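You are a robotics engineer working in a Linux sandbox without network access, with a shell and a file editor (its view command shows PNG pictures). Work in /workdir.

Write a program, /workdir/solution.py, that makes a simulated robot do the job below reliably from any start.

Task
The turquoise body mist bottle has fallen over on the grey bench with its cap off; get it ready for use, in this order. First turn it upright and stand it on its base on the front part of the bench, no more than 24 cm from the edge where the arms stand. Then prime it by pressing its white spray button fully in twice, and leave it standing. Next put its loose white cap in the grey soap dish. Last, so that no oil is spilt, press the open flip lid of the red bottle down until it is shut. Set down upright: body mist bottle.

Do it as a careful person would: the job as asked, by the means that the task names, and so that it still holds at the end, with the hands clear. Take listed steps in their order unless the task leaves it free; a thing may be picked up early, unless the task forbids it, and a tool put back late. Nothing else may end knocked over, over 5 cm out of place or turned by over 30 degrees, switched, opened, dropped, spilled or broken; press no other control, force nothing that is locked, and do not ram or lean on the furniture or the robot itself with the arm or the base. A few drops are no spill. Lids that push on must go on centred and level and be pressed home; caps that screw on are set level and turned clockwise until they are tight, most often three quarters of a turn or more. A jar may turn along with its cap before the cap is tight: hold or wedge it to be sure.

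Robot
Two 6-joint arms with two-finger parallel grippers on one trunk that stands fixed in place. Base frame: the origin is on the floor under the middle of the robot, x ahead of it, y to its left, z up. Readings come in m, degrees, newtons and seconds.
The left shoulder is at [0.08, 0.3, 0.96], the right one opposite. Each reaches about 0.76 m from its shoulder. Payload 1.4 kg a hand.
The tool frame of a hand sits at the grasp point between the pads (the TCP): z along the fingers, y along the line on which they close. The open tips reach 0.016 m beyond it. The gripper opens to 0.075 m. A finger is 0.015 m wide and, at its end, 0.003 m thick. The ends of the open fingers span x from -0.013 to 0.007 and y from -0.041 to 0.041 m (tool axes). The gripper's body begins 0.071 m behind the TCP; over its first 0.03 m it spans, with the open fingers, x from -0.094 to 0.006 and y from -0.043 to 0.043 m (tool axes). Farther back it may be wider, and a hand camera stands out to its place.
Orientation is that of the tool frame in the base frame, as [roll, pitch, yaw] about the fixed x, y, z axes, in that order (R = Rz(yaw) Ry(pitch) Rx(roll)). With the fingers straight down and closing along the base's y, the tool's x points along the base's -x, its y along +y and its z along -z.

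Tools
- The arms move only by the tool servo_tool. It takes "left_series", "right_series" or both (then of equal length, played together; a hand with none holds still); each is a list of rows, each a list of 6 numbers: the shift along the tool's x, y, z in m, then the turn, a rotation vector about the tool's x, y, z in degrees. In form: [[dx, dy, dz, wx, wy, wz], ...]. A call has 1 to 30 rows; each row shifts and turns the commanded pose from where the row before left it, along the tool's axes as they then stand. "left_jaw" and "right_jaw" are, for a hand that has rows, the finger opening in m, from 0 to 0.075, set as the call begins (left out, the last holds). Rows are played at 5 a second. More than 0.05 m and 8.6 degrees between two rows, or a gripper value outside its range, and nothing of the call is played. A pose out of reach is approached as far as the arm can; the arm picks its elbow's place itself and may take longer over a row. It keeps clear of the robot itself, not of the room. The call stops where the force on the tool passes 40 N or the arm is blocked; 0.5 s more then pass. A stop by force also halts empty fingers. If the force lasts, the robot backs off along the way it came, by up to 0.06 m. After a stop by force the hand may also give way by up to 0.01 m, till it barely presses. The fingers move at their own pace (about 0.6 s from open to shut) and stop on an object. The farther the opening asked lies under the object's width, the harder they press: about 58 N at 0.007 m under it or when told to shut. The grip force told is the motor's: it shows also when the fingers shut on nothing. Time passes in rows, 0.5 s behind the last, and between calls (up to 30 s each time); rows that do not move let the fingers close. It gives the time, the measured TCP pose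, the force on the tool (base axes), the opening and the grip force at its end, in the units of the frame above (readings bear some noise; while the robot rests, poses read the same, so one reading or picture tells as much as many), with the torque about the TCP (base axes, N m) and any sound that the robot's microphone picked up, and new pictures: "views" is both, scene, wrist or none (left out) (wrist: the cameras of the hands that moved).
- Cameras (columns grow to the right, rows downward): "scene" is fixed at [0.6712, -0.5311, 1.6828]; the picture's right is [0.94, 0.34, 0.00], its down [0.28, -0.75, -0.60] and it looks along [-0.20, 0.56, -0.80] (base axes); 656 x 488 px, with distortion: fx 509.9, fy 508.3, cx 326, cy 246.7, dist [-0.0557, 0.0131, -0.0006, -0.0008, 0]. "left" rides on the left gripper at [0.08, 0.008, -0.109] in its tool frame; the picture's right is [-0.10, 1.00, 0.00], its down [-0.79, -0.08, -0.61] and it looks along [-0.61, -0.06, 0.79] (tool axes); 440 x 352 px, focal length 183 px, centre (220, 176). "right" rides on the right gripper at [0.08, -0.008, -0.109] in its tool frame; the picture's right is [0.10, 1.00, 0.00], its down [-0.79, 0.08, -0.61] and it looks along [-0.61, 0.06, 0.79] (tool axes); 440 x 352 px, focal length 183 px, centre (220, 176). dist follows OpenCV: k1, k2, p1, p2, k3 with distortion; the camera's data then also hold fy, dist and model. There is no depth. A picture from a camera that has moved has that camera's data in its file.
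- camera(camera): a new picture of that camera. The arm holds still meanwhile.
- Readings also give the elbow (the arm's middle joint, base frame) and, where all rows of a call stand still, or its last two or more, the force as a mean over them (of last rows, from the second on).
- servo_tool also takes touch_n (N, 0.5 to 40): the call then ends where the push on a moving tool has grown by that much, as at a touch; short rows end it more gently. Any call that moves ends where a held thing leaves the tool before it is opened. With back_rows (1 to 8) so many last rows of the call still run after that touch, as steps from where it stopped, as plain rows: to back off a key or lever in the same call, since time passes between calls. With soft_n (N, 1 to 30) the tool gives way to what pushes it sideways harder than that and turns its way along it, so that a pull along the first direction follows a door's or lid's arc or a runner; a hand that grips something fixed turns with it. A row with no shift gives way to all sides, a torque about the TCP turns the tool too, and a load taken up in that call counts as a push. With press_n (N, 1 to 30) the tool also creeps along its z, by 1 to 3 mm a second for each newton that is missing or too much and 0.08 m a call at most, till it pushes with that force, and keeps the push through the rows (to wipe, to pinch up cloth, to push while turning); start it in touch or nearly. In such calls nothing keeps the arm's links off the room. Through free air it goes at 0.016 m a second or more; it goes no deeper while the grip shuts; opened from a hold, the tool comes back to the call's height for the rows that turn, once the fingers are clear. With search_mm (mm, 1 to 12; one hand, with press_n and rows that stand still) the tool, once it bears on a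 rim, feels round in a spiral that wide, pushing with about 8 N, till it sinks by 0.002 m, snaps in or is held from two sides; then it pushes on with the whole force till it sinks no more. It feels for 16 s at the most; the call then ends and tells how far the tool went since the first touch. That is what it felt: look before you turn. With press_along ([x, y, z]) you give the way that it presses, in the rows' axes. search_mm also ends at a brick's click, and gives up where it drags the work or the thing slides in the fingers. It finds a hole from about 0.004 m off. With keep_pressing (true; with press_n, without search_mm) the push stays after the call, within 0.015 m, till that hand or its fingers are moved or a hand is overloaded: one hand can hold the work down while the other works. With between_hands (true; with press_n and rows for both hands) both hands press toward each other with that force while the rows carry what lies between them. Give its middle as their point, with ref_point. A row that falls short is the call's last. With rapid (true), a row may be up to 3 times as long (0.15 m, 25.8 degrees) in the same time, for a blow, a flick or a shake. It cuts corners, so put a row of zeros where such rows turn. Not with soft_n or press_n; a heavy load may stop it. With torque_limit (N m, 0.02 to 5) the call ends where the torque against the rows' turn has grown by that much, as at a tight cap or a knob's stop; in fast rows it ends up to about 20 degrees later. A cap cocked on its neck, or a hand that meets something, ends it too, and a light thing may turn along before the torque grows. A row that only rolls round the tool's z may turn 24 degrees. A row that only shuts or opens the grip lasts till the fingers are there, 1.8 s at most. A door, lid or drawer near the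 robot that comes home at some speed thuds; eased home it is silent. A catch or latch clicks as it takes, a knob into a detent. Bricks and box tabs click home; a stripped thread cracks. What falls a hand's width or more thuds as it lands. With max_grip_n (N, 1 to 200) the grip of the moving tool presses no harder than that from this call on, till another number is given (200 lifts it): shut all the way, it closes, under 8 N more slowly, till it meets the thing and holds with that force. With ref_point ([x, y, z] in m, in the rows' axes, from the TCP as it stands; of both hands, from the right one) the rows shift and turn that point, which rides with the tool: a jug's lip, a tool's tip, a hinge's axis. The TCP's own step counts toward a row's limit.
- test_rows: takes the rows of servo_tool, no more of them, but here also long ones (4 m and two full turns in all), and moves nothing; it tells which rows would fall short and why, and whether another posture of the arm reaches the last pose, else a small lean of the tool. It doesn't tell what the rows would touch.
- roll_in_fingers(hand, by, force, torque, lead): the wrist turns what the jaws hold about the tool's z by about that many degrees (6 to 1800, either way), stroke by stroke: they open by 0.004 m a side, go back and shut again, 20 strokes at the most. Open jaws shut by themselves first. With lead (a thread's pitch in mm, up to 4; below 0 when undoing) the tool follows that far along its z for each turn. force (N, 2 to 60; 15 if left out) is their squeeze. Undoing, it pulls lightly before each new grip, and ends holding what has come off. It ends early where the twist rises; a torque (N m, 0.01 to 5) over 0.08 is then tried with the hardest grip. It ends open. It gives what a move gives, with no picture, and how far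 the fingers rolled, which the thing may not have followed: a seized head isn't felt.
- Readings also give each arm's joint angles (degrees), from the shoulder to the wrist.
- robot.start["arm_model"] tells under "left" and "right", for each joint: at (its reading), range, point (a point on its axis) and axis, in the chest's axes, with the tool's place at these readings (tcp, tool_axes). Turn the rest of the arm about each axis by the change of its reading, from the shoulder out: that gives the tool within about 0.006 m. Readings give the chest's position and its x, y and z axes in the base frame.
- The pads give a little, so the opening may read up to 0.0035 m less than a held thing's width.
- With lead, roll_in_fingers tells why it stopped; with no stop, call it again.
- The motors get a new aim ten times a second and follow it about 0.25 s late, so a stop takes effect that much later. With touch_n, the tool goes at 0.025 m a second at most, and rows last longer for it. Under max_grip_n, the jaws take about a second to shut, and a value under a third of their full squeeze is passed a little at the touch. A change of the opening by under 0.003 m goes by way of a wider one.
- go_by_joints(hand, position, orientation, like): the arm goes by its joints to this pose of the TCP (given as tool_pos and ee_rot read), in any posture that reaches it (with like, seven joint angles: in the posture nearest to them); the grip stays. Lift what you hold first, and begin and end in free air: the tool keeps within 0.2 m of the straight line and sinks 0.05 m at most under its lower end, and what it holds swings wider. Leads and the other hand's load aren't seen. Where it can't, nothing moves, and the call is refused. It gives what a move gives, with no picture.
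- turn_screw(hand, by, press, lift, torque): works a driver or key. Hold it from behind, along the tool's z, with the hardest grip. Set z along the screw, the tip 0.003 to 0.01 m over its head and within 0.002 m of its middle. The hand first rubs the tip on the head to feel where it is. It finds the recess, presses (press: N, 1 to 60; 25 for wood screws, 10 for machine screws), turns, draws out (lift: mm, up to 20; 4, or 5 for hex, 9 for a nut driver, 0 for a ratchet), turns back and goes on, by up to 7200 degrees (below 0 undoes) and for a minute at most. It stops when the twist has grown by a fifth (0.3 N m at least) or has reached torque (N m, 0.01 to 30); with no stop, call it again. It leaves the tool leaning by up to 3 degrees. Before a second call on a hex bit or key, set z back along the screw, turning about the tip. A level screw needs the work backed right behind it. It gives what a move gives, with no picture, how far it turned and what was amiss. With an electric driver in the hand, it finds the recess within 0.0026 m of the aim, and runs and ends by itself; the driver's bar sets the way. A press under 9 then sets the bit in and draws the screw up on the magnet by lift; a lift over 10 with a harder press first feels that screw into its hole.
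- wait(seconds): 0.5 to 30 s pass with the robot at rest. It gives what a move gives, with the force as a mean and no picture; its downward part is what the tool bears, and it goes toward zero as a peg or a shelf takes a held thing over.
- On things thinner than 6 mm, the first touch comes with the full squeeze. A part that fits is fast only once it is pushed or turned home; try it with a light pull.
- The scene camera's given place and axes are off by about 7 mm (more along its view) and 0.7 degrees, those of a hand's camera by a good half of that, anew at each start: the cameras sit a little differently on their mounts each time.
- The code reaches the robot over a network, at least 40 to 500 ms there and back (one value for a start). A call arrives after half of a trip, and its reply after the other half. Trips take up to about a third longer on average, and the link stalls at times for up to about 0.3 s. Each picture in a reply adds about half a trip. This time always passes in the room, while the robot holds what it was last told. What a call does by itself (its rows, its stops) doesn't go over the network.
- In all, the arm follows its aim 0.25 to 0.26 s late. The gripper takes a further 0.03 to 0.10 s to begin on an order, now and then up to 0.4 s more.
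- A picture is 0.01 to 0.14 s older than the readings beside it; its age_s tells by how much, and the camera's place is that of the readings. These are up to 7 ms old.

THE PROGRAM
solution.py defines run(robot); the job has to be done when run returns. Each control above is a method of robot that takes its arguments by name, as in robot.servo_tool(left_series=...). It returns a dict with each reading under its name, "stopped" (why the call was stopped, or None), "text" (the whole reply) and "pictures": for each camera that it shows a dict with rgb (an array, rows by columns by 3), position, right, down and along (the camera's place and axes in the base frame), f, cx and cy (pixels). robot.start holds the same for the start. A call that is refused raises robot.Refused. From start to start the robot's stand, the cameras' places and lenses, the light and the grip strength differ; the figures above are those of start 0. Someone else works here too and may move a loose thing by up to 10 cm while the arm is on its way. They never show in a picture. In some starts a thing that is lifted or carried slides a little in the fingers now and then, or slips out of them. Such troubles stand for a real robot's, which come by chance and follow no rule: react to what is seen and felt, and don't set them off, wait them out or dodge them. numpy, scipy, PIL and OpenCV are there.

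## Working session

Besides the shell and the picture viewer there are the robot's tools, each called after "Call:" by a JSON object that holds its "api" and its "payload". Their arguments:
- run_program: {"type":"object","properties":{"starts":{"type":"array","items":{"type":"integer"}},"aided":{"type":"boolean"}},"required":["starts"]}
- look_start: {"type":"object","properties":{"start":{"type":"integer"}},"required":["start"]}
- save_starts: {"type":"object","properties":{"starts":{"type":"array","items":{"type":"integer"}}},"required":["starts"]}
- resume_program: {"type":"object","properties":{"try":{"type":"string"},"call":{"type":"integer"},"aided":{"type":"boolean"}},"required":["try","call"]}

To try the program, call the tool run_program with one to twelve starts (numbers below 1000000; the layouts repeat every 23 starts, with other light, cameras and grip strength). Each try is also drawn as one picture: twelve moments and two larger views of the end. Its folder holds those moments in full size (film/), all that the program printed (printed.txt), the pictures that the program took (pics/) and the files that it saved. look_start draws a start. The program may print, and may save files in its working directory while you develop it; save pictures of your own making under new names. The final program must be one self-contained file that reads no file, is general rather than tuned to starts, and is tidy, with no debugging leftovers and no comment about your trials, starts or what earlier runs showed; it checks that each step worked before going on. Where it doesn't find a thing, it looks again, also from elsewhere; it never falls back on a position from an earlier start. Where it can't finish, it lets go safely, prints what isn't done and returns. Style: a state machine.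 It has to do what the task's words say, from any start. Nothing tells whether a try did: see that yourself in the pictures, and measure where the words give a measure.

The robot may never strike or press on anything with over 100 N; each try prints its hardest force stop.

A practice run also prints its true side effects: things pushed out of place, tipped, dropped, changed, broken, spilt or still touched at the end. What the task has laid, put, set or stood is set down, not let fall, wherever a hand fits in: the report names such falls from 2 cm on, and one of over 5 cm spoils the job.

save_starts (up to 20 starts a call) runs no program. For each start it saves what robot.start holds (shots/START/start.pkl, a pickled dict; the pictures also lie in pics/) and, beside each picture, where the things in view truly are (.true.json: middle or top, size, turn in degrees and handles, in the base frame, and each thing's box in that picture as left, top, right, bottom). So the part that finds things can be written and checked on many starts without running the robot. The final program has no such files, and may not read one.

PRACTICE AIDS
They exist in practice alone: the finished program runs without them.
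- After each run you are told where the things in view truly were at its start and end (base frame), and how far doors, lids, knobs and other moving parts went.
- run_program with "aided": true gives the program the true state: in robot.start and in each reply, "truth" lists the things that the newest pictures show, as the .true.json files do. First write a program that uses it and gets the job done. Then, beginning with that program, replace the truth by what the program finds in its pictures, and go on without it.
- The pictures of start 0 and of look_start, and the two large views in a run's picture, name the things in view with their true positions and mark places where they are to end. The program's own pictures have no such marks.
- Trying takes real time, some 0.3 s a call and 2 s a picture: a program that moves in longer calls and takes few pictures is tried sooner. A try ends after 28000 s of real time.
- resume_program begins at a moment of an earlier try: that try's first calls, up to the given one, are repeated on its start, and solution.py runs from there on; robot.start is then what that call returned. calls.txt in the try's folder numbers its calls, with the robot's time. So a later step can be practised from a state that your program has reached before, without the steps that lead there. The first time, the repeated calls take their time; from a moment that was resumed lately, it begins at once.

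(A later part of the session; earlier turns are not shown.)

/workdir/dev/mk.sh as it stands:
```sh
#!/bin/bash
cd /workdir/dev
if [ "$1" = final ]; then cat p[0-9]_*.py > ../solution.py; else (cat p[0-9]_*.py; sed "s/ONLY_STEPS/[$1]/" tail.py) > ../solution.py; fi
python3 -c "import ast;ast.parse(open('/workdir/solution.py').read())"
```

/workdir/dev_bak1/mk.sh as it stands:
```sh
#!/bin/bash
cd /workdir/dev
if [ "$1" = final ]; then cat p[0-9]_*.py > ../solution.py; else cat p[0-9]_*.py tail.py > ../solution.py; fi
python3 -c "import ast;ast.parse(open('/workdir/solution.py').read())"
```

```bash
cd /workdir/dev; cat p5_plan.py
```

```text
# ---------------------------------------------------------------- planning

STANDOFF = 0.09         # from where a hand first looks at what it is to take
HOVER = 0.035           # the height of a carried thing over the place where it is to go
PRESS_STANDOFF = 0.06   # from where it first looks at what it is to press
PRESS_WAIT = 0.016      # how high the fingers wait over it
LID_JAW = 0.005         # an opening that makes the fingers' underside wider
PRESS_FORCE = 20.0      # N on the spray button
MOST_LEAD = 0.1         # a call that ends with the arm led farther counts as blocked
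LID_FORCE = 6.0         # N on the lid, at the most


# How a hand is to meet a thing: its tool's poses in the thing's frame, at first and at last, its
# opening, and for a thing that it takes, the state that brings that thing to its place.
Plan = namedtuple("Plan", "arm standoff tool jaw state")


def plan_of(arm, pose, standoff, tool, jaw, state=None):
    return Plan(arm, pose.inverse() @ standoff, pose.inverse() @ tool, jaw, state)


def aimed(plan, sighting, share):
    """The tool's pose at this share of the way from its standoff to the thing as it is now seen."""
    pose = Pose(np.zeros(3), levelled(sighting).R)
    pose = pose.shifted(sighting.pose.at(plan.tool.p) - pose.at(plan.tool.p))
    return pose @ plan.standoff.toward(plan.tool, share)


class Room:
    """What is known to stand on the bench."""

    def __init__(self):
        self.edge, self.level = None, BENCH_Z
        self.offset = np.zeros(3)
        self.things = {}
        self.clutter = np.zeros((0, 4))

    def note_clutter(self, view):
        points = grid(np.arange(self.edge + 0.03, 1.0, 0.025), span(0.6, 0.025), [BENCH_Z + 0.03])
        pixels = view.project(points)
        found = points[is_clutter(view.colours(pixels)) & view.sees(pixels)]
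        self.clutter = np.c_[found - 0.01 * UP, np.full(len(found), 0.03)]

    def shift(self, by):
        """Move all that is known toward where a hand finds it, as far as the cameras may differ."""
        by = np.clip(self.offset + by, -0.03, 0.03) - self.offset
        self.edge, self.level, self.offset = self.edge + by[0], self.level + by[2], self.offset + by
        self.clutter = self.clutter + [*by, 0]
        self.things = {name: seen._replace(pose=seen.pose.shifted(by))
                       for name, seen in self.things.items()}

    def obstacles(self, *but):
        left_out = [thing.name for thing in but]
        return np.concatenate([self.clutter] + [placed(seen.thing.balls, seen.pose)
                              for name, seen in self.things.items() if name not in left_out])

    def over_bench(self, balls):
        before, above = self.edge - balls[:, 0], balls[:, 2] - self.level
        apart = np.where(before < 0, above, np.hypot(before, np.maximum(above, 0)))
        return float(min(np.min(apart - balls[:, 3]), np.min(0.66 - np.abs(balls[:, 1]) - balls[:, 3])))


def gap_between(balls, others):
    if not len(others):
        return 1.0
    apart = np.linalg.norm(balls[:, None, :3] - others[None, :, :3], axis=-1)
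    return float(np.min(apart - balls[:, 3:] - others[:, 3]))


def cost_of(option):
    return option[0]


def backed(pose, by):
    return pose.shifted(-by * pose.R[:, 2])


def route(arm, goal, room, obstacles, gap):
    """A way for an empty hand to a posture: the first that keeps clear, else the clearest."""
    chain = arm.chain

    def clearance(q):
        balls = chain.balls(q, gap)
        return min(room.over_bench(balls), gap_between(balls, obstacles))

    def detours(q):
        pose = chain.pose(q)
        inward = -heading(arm.azimuth_to(pose.p))
        shifts = [0.05 * UP, 0.12 * UP, 0.08 * inward + 0.04 * UP, 0.15 * inward + 0.04 * UP,
                  0.12 * inward + 0.15 * UP, 0.25 * inward + 0.15 * UP]
        near = [chain.angles(pose.shifted(shift)) for shift in shifts]
        return [[]] + [[q] for q in near if chain.margin(q) > 3]

    enough = min(0.04, clearance(arm.q) - 0.002, clearance(goal) - 0.002)
    best, most = None, -1.0
    options = sorted(product(enumerate(detours(arm.q)), enumerate(detours(goal))),
                     key=lambda pair: pair[0][0] + pair[1][0])
    for (_, out), (_, back) in options:
        stops = [arm.q] + out + back + [goal]
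        path = [q for a, b in zip(stops, stops[1:]) for q in chain.bend(a, b)]
        least = min(map(clearance, path))
        if least > most:
            best, most = path, least
        if least >= enough:
            break
    if most < min(0.005, enough):
        raise Setback(f"the {arm.side} arm finds no clear way")
    return best


def strain(chain, postures, gap, room, obstacles):
    """How near these postures come to the joints' limits and to other things; None if too near."""
    margin = min(map(chain.margin, postures))
    if margin < 5:
        return None
    balls = np.concatenate([chain.balls(q, gap) for q in postures])
    clear = gap_between(balls, obstacles)
    if room.over_bench(balls) < 0.0 or clear < 0.004:
        return None
    return max(0.0, 20 - margin) / 10 + max(0.0, 0.035 - clear) / 0.008


def unrest(arm, q):
    """The cost of changing the arm's posture for this one."""
    return 0.5 * norm(q - arm.q)


def jaw_for(thing):
    return min(WIDE_OPEN, 2 * thing.radius + 0.032)


def squeezed(pose, tool):
    """The pose in the tool frame that a thing on the bench takes when the pads close on it."""
    axis, across = pose.R[:, 2], tool.R[:, 1]
    square = unit(np.cross(UP, across) if abs(axis[2]) < 0.5 else axis - across * (across @ axis))
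    turn = turn_between(axis, square * np.sign(square @ axis))
    hold = tool.inverse() @ Pose(tool.p + turn @ (pose.p - tool.p), turn @ pose.R)
    return hold.shifted([0, -hold.p[1], 0])


def ways_to_take(arm, sighting, awkward):
    """Groups of tool poses, with their costs, that leave a thing alike in the hand.

    An awkward way leans over a lying thing's side or closes askew, and so reaches farther.
    """
    thing, pose = sighting.thing, sighting.pose
    if is_upright(sighting):
        point, radial = pose.at([0, 0, 0.075 if thing is MIST else 0.033]), arm.azimuth_to(pose.p)
        for tilt, roll in product(range(20, 81, 10), (0, 180)):
            yield [(abs(tilt - 50) / 20 + abs(swing) / 30 + roll / 120,
                    Pose(point, tool_axes(radial + swing, tilt, roll))) for swing in span(75, 15)]
        return
    heights = (0.075, 0.095, 0.11, 0.045) if thing is MIST else (0.025,)
    slants = grid(span(30, 10), span(24, 12)) if awkward else [(0, 0)]
    for (rank, height), lean, roll in product(enumerate(heights), span(50, 5 + 5 * awkward), (0, 180)):
        group = []
        for twist, skew in slants:
            over = rot(np.radians(twist) * pose.R[:, 2])
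            R = axes(skew) @ over @ tool_axes(azimuth_of(-pose.R[:, 2]), lean, roll)
            rise = 0.001 + 0.0002 * abs(twist) + (0.002 if thing is CAP else 0.0)
            group.append((rank + abs(lean - 35) / 15 + abs(twist) / 10 + abs(skew) / 10,
                          Pose(pose.at([0, 0, height]) + rise * over @ UP, R)))
        yield group


def opening_for(sighting, tool):
    """The opening with which the fingers pass both the thing and the bench, if there is one."""
    thing, pose = sighting.thing, sighting.pose
    floor = pose.p[2] - sighting.stance.lift
    for jaw in np.arange(jaw_for(thing), 2 * thing.radius + 0.01, -0.004):
        balls = placed(finger_balls(jaw), tool)
        if np.min(balls[:, 2] - balls[:, 3]) > floor + 0.002:
            beside = np.linalg.norm(pose.local(balls[:, :3])[:, :2], axis=1) - balls[:, 3]
            return jaw if beside.min() > thing.radius + 0.004 else None
    return None


def grips(arm, sighting, room, awkward):
    """The ways in which this arm can take a thing: their costs, tool poses and openings."""
    chain, obstacles = arm.chain, room.obstacles(sighting.thing)
    own = placed(sighting.thing.balls, sighting.pose)
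    for group in ways_to_take(arm, sighting, awkward):
        options = []
        for cost, tool in group:
            jaw = chain.margin(chain.angles(tool)) > 5 and opening_for(sighting, tool)
            if jaw and gap_between(placed(PALM_BALLS, tool), own) > 0.008:
                postures = [chain.angles(pose) for pose in (tool, backed(tool, 0.04),
                            backed(tool, STANDOFF), tool.shifted(HOVER * UP))]
                effort = strain(chain, postures, jaw, room, obstacles)
                if effort is not None:
                    reach = norm((tool.p - chain.point[0])[:2])
                    options.append((cost + effort + 5 * reach + unrest(arm, postures[2]), tool, jaw))
        if options:
            yield min(options, key=cost_of)


def carry_path(arm, start, goal, thing, hold, room):
    """A way for a held thing between two postures, as low over the bench as keeps it clear."""
    chain, obstacles = arm.chain, room.obstacles(thing)

    def balls(q):
        load = placed(thing.balls, chain.pose(q) @ hold)
        return np.r_[chain.balls(q, 2 * thing.radius), load]

    enough = min([0.02] + [gap_between(balls(q), obstacles) - 0.002 for q in (start, goal)])
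    for height in (HOVER, 0.05, 0.08, 0.14, 0.24):
        stops = [start]
        for q in [start] + chain.bend(start, goal):
            rise = height - np.min(balls(q) @ [0, 0, 1, -1] - room.level)
            stops.append(chain.angles(chain.pose(q).shifted(rise * UP)))
        stops.append(goal)
        path = [q for a, b in zip(stops, stops[1:]) for q in chain.bend(a, b)]
        if all(chain.margin(q) > 3 and gap_between(balls(q), obstacles) >= enough for q in path):
            return path
    return None


def withdrawn(tool):
    """Where a hand goes after it has let a thing go."""
    return backed(tool, 0.06).shifted(0.01 * UP)


def release_jaw(thing, pose):
    return jaw_for(thing) if pose.R[2, 2] > 0.7 else 2 * thing.radius + 0.012


def delivery(arm, start, thing, hold, goals, room):
    """The easiest of the goals (cost, the thing's pose) for a held thing, with the way there."""
    chain, options = arm.chain, []
    obstacles = room.obstacles(thing, DISH) if thing is CAP else room.obstacles(thing)
    for cost, goal in sorted(goals, key=cost_of):
        tool = goal @ hold.inverse()
        if tool.R[2, 2] > 0.6 or len(options) >= 60:
            continue
        down = chain.angles(tool)
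        if chain.margin(down) > 5:
            postures = [chain.angles(tool.shifted(HOVER * UP)), down, chain.angles(withdrawn(tool))]
            effort = strain(chain, postures, release_jaw(thing, goal), room, obstacles)
            if effort is not None:
                options.append((cost + effort + 0.3 * norm(down - start), postures[0], goal))
    for _, over, goal in sorted(options, key=cost_of)[:6]:
        path = carry_path(arm, start, over, thing, hold, room)
        if path:
            return goal, path
    return None


def free_spots(arm, room, depths, step, clear):
    """Bare places on the bench before this arm, these far from the edge, with their cost."""
    obstacles, base = room.obstacles(MIST), arm.chain.point[0]
    for depth, aside in product(depths, span(0.15, step)):
        spot = np.array([room.edge + depth, base[1] + aside, room.level])
        if gap_between(np.array([[*spot, 0.0]]), obstacles) > clear:
            yield 20 * norm((spot - base)[:2]), spot


def standing_goals(arm, room):
    return [(cost, Pose(spot, axes(spin)))
            for cost, spot in free_spots(arm, room, (0.065, 0.08, 0.10, 0.13), 0.03, 0.09)
            for spin in range(0, 360, 10)]


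def lying_goals(arm, room):
    """Places to lay the bottle that are nearer, or turn its button more toward the arm."""
    def hardness(pose):
        toward = (arm.chain.point[0] - pose.at([0, 0, 0.08])) * [1, 1, 0]
        return 20 * norm(toward) + angle_between(pose.R[:, 2], toward) / 30

    now, goals = hardness(room.things[MIST.name].pose), []
    for (_, spot), azimuth in product(free_spots(arm, room, (0.08, 0.11), 0.075, 0.12), span(170, 17)):
        start = spot + MIST_RADIUS * UP - 0.08 * heading(180 + azimuth)
        cost = hardness(Pose(start, axes(180 + azimuth, 90)))
        if cost < now - 0.7:
            goals += [(cost, Pose(start, axes(180 + azimuth, 90, roll))) for roll in range(0, 360, 10)]
    return goals


def dish_goals(_arm, room):
    """Poses of the cap on the soap, standing or lying as it was found."""
    cap, dish = room.things[CAP.name], room.things[DISH.name]
    rest = dish.pose.at([0, 0, SOAP_TOP])
    turns = [axes(spin) @ cap.pose.R for spin in range(0, 360, 10)]
    if is_upright(cap):
        return [(0.0, Pose(rest, R)) for R in turns]
    return [(2 * abs(R[:, 2] @ dish.pose.R[:, 0]),
             Pose(rest + CAP_RADIUS * UP - R[:, 2] * CAP_HEIGHT / 2, R)) for R in turns]


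def plan_pick(arms, sighting, deliveries, room):
    """The best way to take a thing for the first of the deliveries (goals, state) that can be made.

    Some reach is kept spare, since a goal may turn out to be farther than it was seen.
    """
    thing, pose = sighting.thing, levelled(sighting)
    sighting = sighting._replace(pose=pose)
    for (goals_for, state), spare, awkward in product(deliveries, (0.025, 0.008), (False, True)):
        options = [(*grip, arm) for arm in arms for grip in grips(arm, sighting, room, awkward)]
        goals = {arm: [(cost, goal.shifted(spare * heading(arm.azimuth_to(goal.p))))
                       for cost, goal in goals_for(arm, room)] for arm in arms}
        for _, tool, jaw, arm in sorted(options, key=cost_of)[:30]:
            lifted = arm.chain.angles(tool.shifted(HOVER * UP))
            if delivery(arm, lifted, thing, squeezed(pose, tool), goals[arm], room):
                return plan_of(arm, pose, backed(tool, STANDOFF), tool, jaw, state)
    raise Setback(f"no hand can take the {thing.name} to its place")


def plan_press(arms, bottle, room):
    """The way to have the fingertips just over the spray button that presses most stiffly."""
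    pose = levelled(bottle, MIST_HEIGHT)
    button, obstacles, options = pose.at(MIST_HEIGHT * UP), room.obstacles(MIST), []
    for arm, tilt in product(arms, range(28, 66)):
        chain, azimuth = arm.chain, arm.azimuth_to(button)
        R = tool_axes(azimuth, tilt)
        tool = Pose(button - R @ FINGERTIP, R)
        q, over = chain.angles(tool), tool.shifted(PRESS_WAIT * UP)
        standoff = backed(Pose(over.p, tool_axes(azimuth, tilt + 9)), PRESS_STANDOFF)
        led = q + chain.lead(q, PRESS_FORCE)
        postures = [q, chain.angles(over), chain.angles(standoff)]
        effort = strain(chain, postures, 0.0, room, obstacles)
        if effort is not None and min(map(chain.margin, postures + [led])) > 12:
            options.append((2000 * chain.give(q) + 0.3 * effort, arm, standoff, over))
    if not options:
        raise Setback("no hand can reach the spray button")
    _, arm, standoff, over = min(options, key=cost_of)
    return plan_of(arm, pose, standoff, over, 0.0)


def lid_corner(opening):
    """The lid's outer front corner, in the red bottle's frame."""
    return HINGE + rot([-np.radians(opening), 0, 0]) @ [0.0, -0.0295, LID_THICKNESS]


def lid_path(opening):
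    """The way of the fingers on the lid. Nearly shut, its hinge is not seen: its middle is pressed."""
    if opening > 10:
        return [lid_corner(angle) for angle in np.linspace(opening, 0, 13)]
    return np.linspace([0, 0, lid_corner(opening)[2]], [0, 0, lid_corner(0)[2]], 13)


def plan_lid(arms, bottle, room):
    """The best way to hold nearly level fingers over the lid, if it can be from its hinge's side."""
    pose, options = levelled(bottle, HINGE[2]), []
    obstacles, own = room.obstacles(OIL), placed(OIL.balls, pose)
    for arm, tilt, swing in product(arms, range(60, 87, 5), span(30, 10)):
        R = tool_axes(arm.azimuth_to(pose.p) + swing, tilt)
        over, shut = (Pose(pose.at(point) - R @ UNDERSIDE, R)
                      for point in (lid_corner(60) + PRESS_WAIT * UP, lid_corner(0)))
        postures = [arm.chain.angles(tool) for tool in (over, shut, backed(over, PRESS_STANDOFF))]
        effort = strain(arm.chain, postures, LID_JAW, room, obstacles)
        if effort is not None and gap_between(placed(PALM_BALLS, shut), own) > 0.01:
            crossing = R[:, 2] @ pose.R[:, 1]
            cost = abs(tilt - 80) / 8 + abs(swing) / 30 + 3 * min(abs(crossing + 0.7), 1.0)
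            options.append((cost + effort, arm, over))
    if not options:
        raise Setback("no hand can reach the lid")
    _, arm, over = min(options, key=cost_of)
    return plan_of(arm, pose, backed(over, PRESS_STANDOFF), over, LID_JAW)
```

```bash
cd /workdir/dev; cat p6_job.py; cat ../sm.py; cat ../dg.sh
```

```text
# ---------------------------------------------------------------- the job

PARK = (0.34, 0.33, 0.93, 0, 5)         # x, y, z, azimuth and tilt of the left hand
LOOKOUTS = [PARK, (0.40, 0.14, 1.08, -25, 30), (0.40, 0.42, 1.08, -5, 30)]
FRONT_DEPTH = 0.24
MOST_TRIES = 7
MOST_SETBACKS = 14

# A thing in a hand: how it was seen before, its pose in the tool frame, and the state that
# brings it where it is to go.
Load = namedtuple("Load", "arm sighting hold state")


class Job:
    """The state machine. Each state is a method that returns the next state."""

    def __init__(self, robot):
        self.robot = robot
        self.arms = [Arm(robot, side) for side in ("left", "right")]
        self.room = Room()
        self.fresh = set()
        self.busy = set()
        self.load = None
        self.tries = Counter()
        self.setbacks = 0
        self.standing = False
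        self.presses = 0
        self.cap_released = False
        self.cap_in_dish = False
        self.lid_shut = False

    # ------------------------------------------------------------ looking

    def scene_view(self):
        """A new picture from the scene camera, shifted like all else that is known."""
        picture = self.robot.camera(camera="scene")["pictures"]["scene"]
        return View(picture, camera_frame(picture).shifted(self.room.offset * [1, 1, 0]))

    def find(self, view, thing, loose):
        """Search a picture for a thing and note it if it is found."""
        if thing is CAP:
            white = [arm.chain.balls(arm.q, arm.gap)[-11:] for arm in self.arms]
            white += [placed(seen.thing.balls, seen.pose) + [0, 0, 0, 0.005 * (seen.thing is MIST)]
                      for seen in self.room.things.values() if seen.thing is MIST or seen.thing is OIL]
            view = view.without(np.concatenate(white))
        for sighting in search(view, thing, loose):
            if merit(sighting) >= thing.sure and middle_of(sighting)[0] > self.room.edge - 0.015:
                self.room.things[thing.name] = sighting
                self.fresh.add(thing.name)
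                return sighting
        return None

    def find_all(self, view, things, loose):
        return all([self.find(view, thing, loose) for thing in things])

    def survey(self):
        """Note all that the scene camera sees."""
        if self.room.edge is not None:
            self.room.shift(-self.room.offset)
        view = self.scene_view()
        self.fresh.clear()
        self.room.edge = self.room.edge or find_edge(view)
        for arm in self.arms:
            self.room.edge = self.room.edge or find_edge(arm.view())
        if self.room.edge is None:
            raise Setback("the bench's edge is not seen")
        self.room.note_clutter(view)
        self.find_all(view, (MIST, OIL, DISH, CAP), False)

    def look_round(self, *things):
        """Look from other places until one picture shows these things; tell whether one did."""
        for station, arm in product(LOOKOUTS, self.arms):
            self.travel(arm, self.station(arm, station))
            found = self.find_all(arm.view(), things, True)
            found = found or self.find_all(self.scene_view(), things, False)
            self.park(arm)
            if found:
                return True
        return False

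    def need(self, thing):
        """A fresh sighting of a thing, from other places if the survey had none."""
        if thing.name not in self.fresh and not self.look_round(thing):
            raise Setback(f"the {thing.name} is not seen")
        return self.room.things[thing.name]

    def look_closely(self, view, thing, reach, anywhere=False):
        """Place a thing against the fingers of the hand whose picture this is."""
        before = self.room.things[thing.name]
        sighting = track(view, before, reach)
        if merit(sighting) < thing.sure + 0.05:
            sighting = max([sighting] + search(view, thing, True)[:1], key=merit)
        shift = middle_of(sighting) - middle_of(before)
        expected = not anywhere and norm(shift) < 0.007
        if merit(sighting) < thing.sure - (0.18 if expected else 0.08):
            self.find(self.scene_view(), thing, False)
            raise Setback(f"the {thing.name} is not where it was seen")
        turned = angle_between(sighting.pose.R[:, 2], before.pose.R[:, 2])
        moved = norm(shift) > reach + 0.01 or turned > 12
        self.room.shift(shift * [0, 0, sighting.stance.tilt == before.stance.tilt] if moved else shift)
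        self.room.things[thing.name] = sighting
        if moved and not anywhere:
            raise Setback(f"the {thing.name} has been moved")
        return sighting

    # ------------------------------------------------------------ moving

    @staticmethod
    def station(arm, place):
        x, y, z, azimuth, tilt = place
        side = 1 if arm.side == "left" else -1
        return Pose(np.array([x, side * y, z]), tool_axes(side * azimuth, tilt))

    def travel(self, arm, pose, jaw=None):
        """Take an empty hand to a pose by a clear way."""
        self.busy.add(arm)
        others = [other.chain.balls(other.q, other.gap) for other in self.arms if other is not arm]
        obstacles = np.concatenate([self.room.obstacles()] + others)
        path = route(arm, arm.chain.angles(pose), self.room, obstacles, max(arm.gap, jaw or 0.0))
        arm.follow(path, jaw=jaw, max_grip_n=200)

    def park(self, arm):
        self.travel(arm, self.station(arm, PARK))
        self.busy.remove(arm)

    def approach(self, thing, planner):
        """Bring a hand before a thing, planning anew from what that hand sees; return the plan."""
        sighting, looker = self.need(thing), None
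        for _ in range(4):
            plan = planner(sighting)
            arm, standoff = plan.arm, aimed(plan, sighting, 0.0)
            miss = arm.pose.inverse() @ standoff
            if arm is looker and norm(miss.p) < 0.05 and np.degrees(norm(rotvec(miss.R))) < 16:
                return plan
            for other in self.busy - {arm}:
                self.park(other)
            self.travel(arm, standoff, plan.jaw)
            sighting, looker = self.look_closely(arm.view(), thing, 0.04, anywhere=True), arm
        raise Setback(f"no hand comes to rest before the {thing.name}")

    def close_in(self, plan, thing):
        """Go from the standoff to the planned pose, with a look on the way; return the sighting."""
        arm, sighting = plan.arm, self.room.things[thing.name]
        for start, end in ((0.1, 0.55), (0.55, 1.0)):
            if end == 1.0:
                sighting = self.look_closely(arm.view(), thing, 0.015)
            if norm(aimed(plan, sighting, start).p - arm.pose.p) > 0.012 * (1.1 - start):
                arm.glide(aimed(plan, sighting, start), jaw=plan.jaw)
            arm.glide(aimed(plan, sighting, end), 0.008, jaw=plan.jaw)
        return sighting

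    def take(self, thing, deliveries):
        """Grip and lift a thing, and return the state that brings it to its place."""
        plan = self.approach(thing, lambda seen: plan_pick(self.arms, seen, deliveries, self.room))
        arm, sighting = plan.arm, self.close_in(plan, thing)
        arm.settle(aimed(plan, sighting, 1.0), arm.pose.R[:, 2], 0.003)
        self.load = Load(arm, sighting, squeezed(sighting.pose, arm.pose), plan.state)
        arm.grip(0.0, 200 if thing is MIST else 15)
        self.check_grip()
        lifted = arm.pose.shifted(0.025 * UP)
        arm.glide(lifted, 0.008)
        arm.settle(lifted, UP, 0.012)
        self.check_grip()
        return plan.state

    def holds(self):
        return self.load and abs(self.load.arm.gap + 0.001 - 2 * self.load.sighting.thing.radius) < 0.005

    def check_grip(self):
        if not self.holds():
            raise Setback(f"the {self.load.sighting.thing.name} is not between the fingers")

    def check_hold(self, view):
        """See how the load now sits in the fingers."""
        arm, sighting, hold, _ = self.load
        seen = track_held(view, sighting._replace(pose=arm.pose @ hold), arm.pose)
        if seen.support > 0.42 and seen.seen > 0.25:
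            self.load = self.load._replace(hold=arm.pose.inverse() @ seen.pose)

    def carry(self, goals):
        """Bring the load over the easiest of its goals, and return that goal."""
        arm, sighting, hold, _ = self.load
        plan = delivery(arm, arm.q, sighting.thing, hold, goals, self.room)
        if plan is None:
            raise Setback(f"there is no way to set the {sighting.thing.name} down as it is held")
        arm.follow(plan[1])
        self.check_grip()
        return plan[0]

    def lower_onto(self, goal, start, step):
        """Lower the load from this height over its goal until it bears on something."""
        arm, sighting, hold, _ = self.load
        over = (goal @ hold.inverse()).shifted(start * UP)
        arm.glide(over, 0.006)
        arm.settle(over, -UP, step / 2)
        if not arm.lower(start + 0.04, step):
            raise Setback(f"the {sighting.thing.name} finds nothing to rest on")
        self.check_grip()

    def let_go(self):
        arm, sighting, hold, _ = self.load
        thing, pose = sighting.thing, arm.pose @ hold
        stance = thing.stances[0 if pose.R[2, 2] > 0.7 else 1]
        self.room.things[thing.name] = sighting._replace(pose=pose, stance=stance)
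        arm.grip(max(release_jaw(thing, pose), min(WIDE_OPEN, arm.gap + 0.012)))
        self.load = None
        arm.draw_back(withdrawn(arm.pose).p - arm.pose.p)

    def set_mist_down(self, goals):
        """Set the bottle on one of the goals; it is let go only if it rests there truly."""
        arm, taken = self.load.arm, self.load.sighting
        # The bottle rested on the bench: the lean that it was seen with is the error of the hand's readings.
        skew = taken.pose.R @ levelled(taken).R.T
        goal = self.carry([(cost, Pose(goal.p, skew @ goal.R)) for cost, goal in goals])
        self.check_hold(arm.view())
        self.lower_onto(goal, 0.022, 0.005)
        self.check_hold(arm.view())
        if angle_between((arm.pose @ self.load.hold).R[:, 2], goal.R[:, 2]) > 8:
            raise Setback("the body mist bottle has swung in the fingers")
        self.let_go()
        return self.review

    # ------------------------------------------------------------ states

    def begin(self):
        """Draw both hands back from the bench, out of the scene camera's way."""
        for arm in self.arms:
            arm.anchor()
            arm.glide(self.station(arm, PARK), 0.02)
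        return self.review

    def review(self):
        """Look over the bench and choose the first step that is not done."""
        for arm in list(self.busy):
            self.park(arm)
        if self.setbacks > MOST_SETBACKS:
            return None
        self.survey()
        bottle = self.need(MIST)
        depth = bottle.pose.p[0] - self.room.edge
        self.standing = is_upright(bottle) and depth < FRONT_DEPTH - 2 * MIST_RADIUS
        if not self.standing:
            self.presses = 0
        if self.cap_released:
            seen = CAP.name in self.fresh or self.look_round(DISH, CAP)
            self.cap_in_dish = not seen or is_in_dish(self.room.things[CAP.name], self.room.things[DISH.name])
        steps = [step for step, done, _ in self.steps() if not done]
        if not steps:
            return None
        self.tries[steps[0].__name__] += 1
        return steps[0] if self.tries[steps[0].__name__] <= MOST_TRIES else None

    def pick_mist(self):
        return self.take(MIST, [(standing_goals, self.stand_mist), (lying_goals, self.turn_mist)])

    def turn_mist(self):
        return self.set_mist_down(lying_goals(self.load.arm, self.room))

    def stand_mist(self):
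        return self.set_mist_down(standing_goals(self.load.arm, self.room))

    def prime(self):
        plan = self.approach(MIST, lambda bottle: plan_press(self.arms, bottle, self.room))
        self.close_in(plan, MIST)
        arm, misses = plan.arm, 0
        while self.presses < 2:
            if self.touch_button(arm):
                self.press_button(arm)
                self.presses += 1
            elif (misses := misses + 1) > 2:
                raise Setback("the fingers do not come down on the middle of the spray button")
            arm.draw_back(PRESS_WAIT * UP)
        arm.draw_back(0.01 * UP - 0.04 * arm.pose.R[:, 2])
        return self.review

    def touch_button(self, arm):
        """Lay the fingertips on the button; tell whether they are near enough to its middle."""
        button = self.look_closely(arm.view(), MIST, 0.012).pose.at(MIST_HEIGHT * UP)
        R = arm.chain.pose(arm.goal).R
        touch = Pose(button - R @ FINGERTIP, R)
        arm.glide(touch.shifted(0.007 * UP), 0.003)
        arm.settle(touch.shifted(0.007 * UP), -UP)
        arm.glide(touch, 0.002, free=False)
        return norm((arm.pose.at(FINGERTIP) - button)[:2]) < 0.0025

    @staticmethod
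    def press_button(arm):
        """Press the button under the fingertips until it clicks, then on to the end of its travel.

        The hand's drift is taken back after each push, so that the bottle does not lean.
        """
        rest, aim, clicks, start = arm.aim, arm.aim, arm.clicks, arm.pose.at(FINGERTIP)
        try:
            for before, force in ((0.0, 6.0), (6.0, 11.0), (11.0, 13.5)):
                drift = arm.push(aim, np.linspace(before, force, 4)[1:]) - start
                if norm(drift) > 0.018:
                    raise Setback("the fingers missed the spray button")
                aim = arm.chain.angles(arm.chain.pose(aim).shifted(drift * [-0.7, -0.7, 0]))
                if arm.clicks > clicks:
                    break
            last = min(PRESS_FORCE, MOST_LEAD / arm.chain.give(aim))
            stroke = np.interp(range(1, 11), (0, 4, 7, 10), (force, PRESS_FORCE, PRESS_FORCE, last))
            depth = (start - arm.push(aim, stroke))[2]
            if arm.clicks == clicks or not 0.005 < depth < 0.022:
                raise Setback("the spray button did not go fully in")
        finally:
            arm.play([rest])

    def pick_cap(self):
        self.need(DISH)
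        return self.take(CAP, [(dish_goals, self.place_cap)])

    def place_cap(self):
        arm = self.load.arm
        goal = self.carry(dish_goals(arm, self.room))
        expected = self.room.things[DISH.name].pose.at([0, 0, SOAP_TOP])
        view = arm.view()
        goal = goal.shifted(soap_top(view, self.look_closely(view, DISH, 0.035)) - expected)
        self.check_hold(view)
        held = arm.pose @ self.load.hold
        if angle_between(held.R[:, 2], UP) < 8:
            # The cap stands as it stood on the bench: its seen lean is the error of the hand's readings.
            goal = held.shifted(turn_between(held.R[:, 2], UP) @ (goal.p - held.p))
        self.lower_onto(goal, 0.01, 0.0035)
        self.cap_released = True
        self.let_go()
        return self.review

    def shut_lid(self):
        """Lay the fingers on the lid's top corner and follow its arc.

        A push from the side would tip the light bottle sooner than it folds the lid.
        """
        plan = self.approach(OIL, lambda bottle: plan_lid(self.arms, bottle, self.room))
        self.close_in(plan, OIL)
        arm, view = plan.arm, plan.arm.view()
        opening, bottle = lid_opening(view, self.look_closely(view, OIL, 0.012).pose)
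        if opening > 70:
            raise Setback("the lid is open too far to be pressed down")
        hinge, R, clicks = hinge_seen(view, bottle), arm.chain.pose(arm.goal).R, arm.clicks
        arc = [Pose(bottle.at(point) - R @ UNDERSIDE - 0.002 * UP, R) for point in lid_path(opening)]
        arm.glide(arc[0].shifted(0.011 * UP), 0.003)
        arm.settle(arc[0].shifted(0.011 * UP), -UP)
        arm.glide(arc[0], 0.002, free=False)
        arm.trace(arc[1:6])
        if norm(hinge_seen(arm.view(), bottle) - hinge) > 0.01:
            arm.trace(arc[4::-1] + [arc[0].shifted(PRESS_WAIT * UP)])
            raise Setback("the red bottle leans instead of its lid")
        arm.trace(arc[6:])
        home = self.press_lid(arm, clicks, arc[-1].p[2])
        arm.draw_back(0.025 * UP)
        arm.draw_back(-0.04 * R[:, 2])
        self.lid_shut = home and lid_opening(arm.view(), bottle)[0] <= 10
        return self.review

    @staticmethod
    def press_lid(arm, clicks, height):
        """Press on the lid until it has clicked or bears the whole force; tell whether it did."""
        rest, force, home = arm.aim, 0.0, False
        while not home and arm.pose.p[2] > height - 0.008:
            arm.push(rest, force + np.array([0.25, 0.5, 0.75]))
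            force += 0.75
            home = arm.clicks > clicks or force >= LID_FORCE
        arm.push(rest, np.linspace(force, 0.0, 5)[1:])
        return home

    def recover(self):
        """Try again with a load that is still held, or put it back; else draw the hands back."""
        if self.load:
            self.load.arm.play([self.load.arm.aim] * 5)
        if self.load and self.load.arm.gap > 0.005:
            self.tries["delivery"] += 1
            if not self.holds() or self.tries["delivery"] % 3 == 0 or self.setbacks > MOST_SETBACKS:
                return self.put_back
            self.load.arm.draw_back(0.02 * UP)
            return self.load.state
        self.load = None
        for arm in self.busy:
            arm.draw_back(0.025 * UP - 0.04 * arm.pose.R[:, 2])
        return self.review

    def put_back(self):
        """Set the load down where it was taken, or else where it is."""
        arm, sighting, hold, _ = self.load
        plan = delivery(arm, arm.q, sighting.thing, hold, [(0.0, sighting.pose)], self.room)
        if plan and self.holds():
            arm.follow(plan[1])
        arm.lower(0.3, 0.005)
        self.let_go()
        return self.review

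    def after_setback(self):
        self.setbacks += 1
        return self.recover if self.setbacks <= MOST_SETBACKS + 4 else None

    def steps(self):
        """The job's steps in their order: the state that begins each, whether it is done, its name."""
        return [(self.pick_mist, self.standing, "standing the body mist bottle at the front"),
                (self.prime, self.presses >= 2, "priming it"),
                (self.pick_cap, self.cap_in_dish, "putting its cap in the soap dish"),
                (self.shut_lid, self.lid_shut, "shutting the red bottle's lid")]


def run(robot):
    job = Job(robot)
    state = job.begin
    while state:
        try:
            state = state()
        except (Setback, robot.Refused) as trouble:
            print(f"{state.__name__}: {trouble}")
            state = job.after_setback()
    undone = [name for _, done, name in job.steps() if not done]
    print("Not done: " + "; ".join(undone) + "." if undone else "The job is done.")
#!/usr/bin/env python3
"""sm.py NNN : one summary per start of an aided run"""
import sys,glob,pickle,re,numpy as np
for d in sorted(glob.glob('/workdir/runs/%s_*'%sys.argv[1])):
    L,V,st,P=pickle.load(open(d+'/log.pkl','rb')); o=[]; mt=0; rt=0; b=[]; lid=[]
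    for n,where,name,k,r,T in L:
        M=T.get('body mist bottle',{}); R=T.get('hair oil bottle',{})
        if 'prime' in where: mt=max(mt,M.get('tilt',0))
        if 'shut_lid' in where: rt=max(rt,R.get('tilt',0))
        if 'press_button/push' in where: b.append('%.1f%s'%(1000*T.get('body mist spray button',{}).get('now',0),'c' if r.get('heard') else ''))
        if where.endswith('press_button'): b.append('|')
        if name=='servo_tool' and ('shut_lid/trace' in where or 'press_lid' in where or where=='shut_lid/glide'): lid.append('%.0f%s'%(T.get('hair oil flip lid',{}).get('now',-1),'c' if r.get('heard') else ''))
        if where.endswith('let_go/grip'):
            nm='spray cap' if 'cap' in where else 'body mist bottle'; A=prev.get(nm); B=T.get(nm)
            if A and B: o.append('%s rel t%s->t%s d%s'%(nm[:5],A['tilt'],B['tilt'],np.round((np.array(B['centre'])-A['centre'])*1000).astype(int).tolist()))
        prev=T
    C=T.get('spray cap'); D=T.get('soap dish')
    sup=[v['sup'] for v in V if v['tag']=='track']
    print(d[14:],'; '.join(o),'| cap-dish',C and D and np.round((np.array(C['centre'])-D['centre'])*1000).astype(int).tolist(),'| btn',' '.join(b),'mt',mt,'| lid',' '.join(lid),'rt',rt,'| minsup %.2f'%min(sup or [0]))
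#!/bin/bash
# dg.sh run [keep letters]  compact debug
K=${2:-MCRD}
python3 - "$1" "$K" <<'P'
import sys,re
K=sys.argv[2]; out=[]
for l in open(sys.argv[1]+'/dbg.txt'):
    l=l.rstrip()
    for k in 'MCRD':
        if k not in K: l=re.sub(r' %s\[[-0-9,]*\] t\S+'%k,'',l)
    if 'M' not in K: l=re.sub(r' b=\S+','',l)
    if 'R' not in K: l=re.sub(r' l=\S+','',l)
    if l.startswith('      miss'):
        out[-1]+=' '+(l if 'q' in K else l.split(' dq')[0]).strip(); continue
    out.append(l)
print('\n'.join(re.sub(r' +',' ',x).replace('[ ','[') for x in out))
P
```

```bash
cd /workdir; dev/mk.sh; wc -l solution.py; nproc
```

```text
1788 solution.py
2
```

Call:
{"api": "run_program", "payload": {"starts": [8,9,10,11,12,13], "aided": true}}

```text
start 8: the program ran to its end; ended at 236 s after 104 calls; force stops 0; side effects: none; picture: runs/022_start8/film.png
truly, at the start (base frame, m): body mist bottle middle [0.549, 0.23, 0.872], turned -90.0 degrees; bench front top [0.598, 0.0, 0.85], turned -180.0 degrees; body mist spray button middle [0.456, 0.23, 0.872], slid to -0.0 (shut 0.0, open 0.005); spray cap middle [0.57, -0.11, 0.874], turned -180.0 degrees; soap dish middle [0.67, -0.2, 0.862], turned -180.0 degrees; hair oil flip lid middle [0.67, 0.003, 1.031], turned to 60.0 degrees (shut 0.0, open 150.0); soap sliver middle [0.67, -0.2, 0.863], turned -174.0 degrees; hair oil bottle middle [0.67, -0.01, 0.932], turned 0.0 degrees; top bench drawer middle [0.727, 0.502, 0.729], slid to -0.0 (shut 0.0, open 0.475)
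truly, at the end (base frame, m): body mist bottle middle [0.546, 0.267, 0.931], turned 11.0 degrees; bench front top [0.598, 0.0, 0.85], turned -180.0 degrees; body mist spray button middle [0.546, 0.267, 1.024], slid to -0.0 (shut 0.0, open 0.005); spray cap middle [0.679, -0.205, 0.89], turned 170.0 degrees; soap dish middle [0.67, -0.2, 0.862], turned -180.0 degrees; hair oil flip lid middle [0.67, -0.01, 1.02], turned to -0.0 degrees (shut 0.0, open 150.0); soap sliver middle [0.673, -0.199, 0.863], turned -174.0 degrees
truly, parts that move: body mist spray button slides from 0 (shut) to 5 (open) mm: -0 at the start, -0 to 5 on the way, -0 at the end; hair oil flip lid turns from 0 (shut) to 150 (open) degrees: 60 at the start, -0 to 60 on the way, -0 at the end; top bench drawer slides from 0 (shut) to 475 (open) mm: -0 at the start, -0 to -0 on the way, -0 at the end; second bench drawer slides from 0 (shut) to 475 (open) mm: 0 at the start, 0 to 0 on the way, 0 at the end; conditioner pump slides from 0 (shut) to 14 (open) mm: -0 at the start, -0 to -0 on the way, -0 at the end; left bench cupboard door turns from 0 (shut) to 108 (open) degrees: 0 at the start, 0 to 0 on the way, 0 at the end
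The job is done.

start 9: the program ran to its end; ended at 218 s after 100 calls; force stops 0; side effects: none; picture: runs/022_start9/film.png
truly, at the start (base frame, m): body mist bottle middle [0.549, 0.18, 0.872], turned -90.0 degrees; bench front top [0.598, -0.05, 0.85], turned -180.0 degrees; body mist spray button middle [0.456, 0.18, 0.872], slid to -0.0 (shut 0.0, open 0.005); spray cap middle [0.57, -0.16, 0.874], turned -180.0 degrees; soap dish middle [0.67, -0.25, 0.862], turned -180.0 degrees; hair oil flip lid middle [0.67, -0.047, 1.031], turned to 60.0 degrees (shut 0.0, open 150.0); soap sliver middle [0.67, -0.25, 0.863], turned -174.0 degrees; hair oil bottle middle [0.67, -0.06, 0.932], turned 0.0 degrees; top bench drawer middle [0.727, 0.452, 0.729], slid to -0.0 (shut 0.0, open 0.475); rolled towel middle [0.619, -0.385, 0.513], turned -87.0 degrees
truly, at the end (base frame, m): body mist bottle middle [0.542, 0.266, 0.931], turned 11.0 degrees; bench front top [0.598, -0.05, 0.85], turned -180.0 degrees; body mist spray button middle [0.542, 0.266, 1.024], slid to -0.0 (shut 0.0, open 0.005); spray cap middle [0.683, -0.257, 0.889], turned 170.0 degrees; soap dish middle [0.67, -0.25, 0.862], turned 180.0 degrees; hair oil flip lid middle [0.67, -0.06, 1.02], turned to -0.0 degrees (shut 0.0, open 150.0); soap sliver middle [0.674, -0.25, 0.863], turned -174.0 degrees; hair oil bottle middle [0.67, -0.06, 0.932], turned 0.0 degrees
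truly, parts that move: body mist spray button slides from 0 (shut) to 5 (open) mm: -0 at the start, -0 to 5 on the way, -0 at the end; hair oil flip lid turns from 0 (shut) to 150 (open) degrees: 60 at the start, -0 to 60 on the way, -0 at the end; top bench drawer slides from 0 (shut) to 475 (open) mm: -0 at the start, -0 to -0 on the way, -0 at the end; second bench drawer slides from 0 (shut) to 475 (open) mm: 0 at the start, 0 to 0 on the way, 0 at the end; conditioner pump slides from 0 (shut) to 14 (open) mm: -0 at the start, -0 to -0 on the way, -0 at the end; left bench cupboard door turns from 0 (shut) to 108 (open) degrees: 0 at the start, 0 to 0 on the way, 0 at the end
The job is done.

start 10: the program ran to its end; ended at 217 s after 97 calls; force stops 0; side effects: none; picture: runs/022_start10/film.png
truly, at the start (base frame, m): body mist bottle middle [0.599, 0.23, 0.872], turned -90.0 degrees; bench front top [0.648, 0.0, 0.85], turned -180.0 degrees; body mist spray button middle [0.506, 0.23, 0.872], slid to -0.0 (shut 0.0, open 0.005); spray cap middle [0.62, -0.11, 0.874], turned -180.0 degrees; soap dish middle [0.72, -0.2, 0.862], turned -180.0 degrees; hair oil flip lid middle [0.72, 0.003, 1.031], turned to 60.0 degrees (shut 0.0, open 150.0); soap sliver middle [0.72, -0.2, 0.863], turned -174.0 degrees; hair oil bottle middle [0.72, -0.01, 0.932], turned 0.0 degrees
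truly, at the end (base frame, m): body mist bottle middle [0.585, 0.332, 0.931], turned 21.0 degrees; bench front top [0.648, 0.0, 0.85], turned -180.0 degrees; body mist spray button middle [0.585, 0.332, 1.024], slid to -0.0 (shut 0.0, open 0.005); spray cap middle [0.727, -0.206, 0.89], turned 169.0 degrees; soap dish middle [0.72, -0.2, 0.862], turned 180.0 degrees; hair oil flip lid middle [0.72, -0.01, 1.02], turned to -0.0 degrees (shut 0.0, open 150.0); soap sliver middle [0.723, -0.199, 0.863], turned -174.0 degrees
truly, parts that move: body mist spray button slides from 0 (shut) to 5 (open) mm: -0 at the start, -0 to 5 on the way, -0 at the end; hair oil flip lid turns from 0 (shut) to 150 (open) degrees: 60 at the start, -0 to 60 on the way, -0 at the end; top bench drawer slides from 0 (shut) to 475 (open) mm: -0 at the start, -0 to -0 on the way, -0 at the end; second bench drawer slides from 0 (shut) to 475 (open) mm: 0 at the start, 0 to 0 on the way, 0 at the end; conditioner pump slides from 0 (shut) to 14 (open) mm: -0 at the start, -0 to -0 on the way, -0 at the end; left bench cupboard door turns from 0 (shut) to 108 (open) degrees: 0 at the start, 0 to 0 on the way, 0 at the end
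The job is done.

start 11: the program ran to its end; ended at 252 s after 106 calls; force stops 0; side effects: none; picture: runs/022_start11/film.png
truly, at the start (base frame, m): body mist bottle middle [0.549, 0.23, 0.872], turned -90.0 degrees; bench front top [0.598, 0.0, 0.85], turned -180.0 degrees; body mist spray button middle [0.456, 0.23, 0.872], slid to -0.0 (shut 0.0, open 0.005); spray cap middle [0.57, -0.11, 0.874], turned -180.0 degrees; soap dish middle [0.67, -0.2, 0.862], turned -180.0 degrees; hair oil flip lid middle [0.67, 0.003, 1.031], turned to 60.0 degrees (shut 0.0, open 150.0); soap sliver middle [0.67, -0.2, 0.863], turned -174.0 degrees; hair oil bottle middle [0.67, -0.01, 0.932], turned 0.0 degrees; top bench drawer middle [0.727, 0.502, 0.729], slid to -0.0 (shut 0.0, open 0.475)
truly, at the end (base frame, m): body mist bottle middle [0.536, 0.275, 0.931], turned 163.0 degrees; bench front top [0.598, 0.0, 0.85], turned -180.0 degrees; body mist spray button middle [0.536, 0.275, 1.024], slid to -0.0 (shut 0.0, open 0.005); spray cap middle [0.675, -0.198, 0.89], turned 169.0 degrees; soap dish middle [0.67, -0.2, 0.862], turned 180.0 degrees; hair oil flip lid middle [0.67, -0.01, 1.02], turned to -0.0 degrees (shut 0.0, open 150.0); soap sliver middle [0.675, -0.199, 0.863], turned -174.0 degrees
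truly, parts that move: body mist spray button slides from 0 (shut) to 5 (open) mm: -0 at the start, -0 to 5 on the way, -0 at the end; hair oil flip lid turns from 0 (shut) to 150 (open) degrees: 60 at the start, -0 to 60 on the way, -0 at the end; top bench drawer slides from 0 (shut) to 475 (open) mm: -0 at the start, -0 to -0 on the way, -0 at the end; second bench drawer slides from 0 (shut) to 475 (open) mm: 0 at the start, 0 to 0 on the way, 0 at the end; conditioner pump slides from 0 (shut) to 14 (open) mm: -0 at the start, -0 to -0 on the way, -0 at the end; left bench cupboard door turns from 0 (shut) to 108 (open) degrees: 0 at the start, 0 to 0 on the way, 0 at the end
pick_mist: the body mist bottle is not where it was seen
The job is done.

start 12: the program ran to its end; ended at 238 s after 100 calls; force stops 0; side effects: none; picture: runs/022_start12/film.png
truly, at the start (base frame, m): body mist bottle middle [0.549, 0.18, 0.872], turned -90.0 degrees; bench front top [0.598, -0.05, 0.85], turned -180.0 degrees; body mist spray button middle [0.456, 0.18, 0.872], slid to -0.0 (shut 0.0, open 0.005); spray cap middle [0.57, -0.16, 0.874], turned -180.0 degrees; soap dish middle [0.67, -0.25, 0.862], turned -180.0 degrees; hair oil flip lid middle [0.67, -0.047, 1.031], turned to 60.0 degrees (shut 0.0, open 150.0); soap sliver middle [0.67, -0.25, 0.863], turned -174.0 degrees; hair oil bottle middle [0.67, -0.06, 0.932], turned 0.0 degrees; top bench drawer middle [0.727, 0.452, 0.729], slid to -0.0 (shut 0.0, open 0.475); rolled towel middle [0.619, -0.385, 0.513], turned -87.0 degrees
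truly, at the end (base frame, m): body mist bottle middle [0.541, 0.275, 0.931], turned 11.0 degrees; bench front top [0.598, -0.05, 0.85], turned -180.0 degrees; body mist spray button middle [0.541, 0.275, 1.024], slid to -0.0 (shut 0.0, open 0.005); spray cap middle [0.698, -0.277, 0.884], turned 177.0 degrees; soap dish middle [0.67, -0.25, 0.862], turned 180.0 degrees; hair oil flip lid middle [0.67, -0.06, 1.02], turned to -0.0 degrees (shut 0.0, open 150.0); soap sliver middle [0.675, -0.25, 0.863], turned -174.0 degrees; hair oil bottle middle [0.67, -0.06, 0.932], turned 0.0 degrees
truly, parts that move: body mist spray button slides from 0 (shut) to 5 (open) mm: -0 at the start, -0 to 5 on the way, -0 at the end; hair oil flip lid turns from 0 (shut) to 150 (open) degrees: 60 at the start, -0 to 60 on the way, -0 at the end; top bench drawer slides from 0 (shut) to 475 (open) mm: -0 at the start, -0 to -0 on the way, -0 at the end; second bench drawer slides from 0 (shut) to 475 (open) mm: 0 at the start, 0 to 0 on the way, 0 at the end; conditioner pump slides from 0 (shut) to 14 (open) mm: -0 at the start, -0 to -0 on the way, -0 at the end
The job is done.

start 13: the program ran to its end; ended at 252 s after 98 calls; force stops 0; side effects: none; picture: runs/022_start13/film.png
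truly, at the start (base frame, m): body mist bottle middle [0.599, 0.23, 0.872], turned -90.0 degrees; bench front top [0.648, 0.0, 0.85], turned -180.0 degrees; body mist spray button middle [0.506, 0.23, 0.872], slid to -0.0 (shut 0.0, open 0.005); spray cap middle [0.62, -0.11, 0.874], turned -180.0 degrees; soap dish middle [0.72, -0.2, 0.862], turned -180.0 degrees; hair oil flip lid middle [0.72, 0.003, 1.031], turned to 60.0 degrees (shut 0.0, open 150.0); soap sliver middle [0.72, -0.2, 0.863], turned -174.0 degrees; hair oil bottle middle [0.72, -0.01, 0.932], turned 0.0 degrees
truly, at the end (base frame, m): body mist bottle middle [0.589, 0.269, 0.931], turned 13.0 degrees; bench front top [0.648, 0.0, 0.85], turned -180.0 degrees; body mist spray button middle [0.589, 0.269, 1.024], slid to -0.0 (shut 0.0, open 0.005); spray cap middle [0.735, -0.204, 0.889], turned 176.0 degrees; soap dish middle [0.72, -0.2, 0.862], turned -180.0 degrees; hair oil flip lid middle [0.72, -0.01, 1.02], turned to -0.0 degrees (shut 0.0, open 150.0); soap sliver middle [0.722, -0.2, 0.863], turned -174.0 degrees
truly, parts that move: body mist spray button slides from 0 (shut) to 5 (open) mm: -0 at the start, -0 to 5 on the way, -0 at the end; hair oil flip lid turns from 0 (shut) to 150 (open) degrees: 60 at the start, -0 to 60 on the way, -0 at the end; top bench drawer slides from 0 (shut) to 475 (open) mm: -0 at the start, -0 to -0 on the way, -0 at the end; second bench drawer slides from 0 (shut) to 475 (open) mm: 0 at the start, 0 to 0 on the way, 0 at the end; conditioner pump slides from 0 (shut) to 14 (open) mm: -0 at the start, -0 to -0 on the way, -0 at the end
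The job is done.
```

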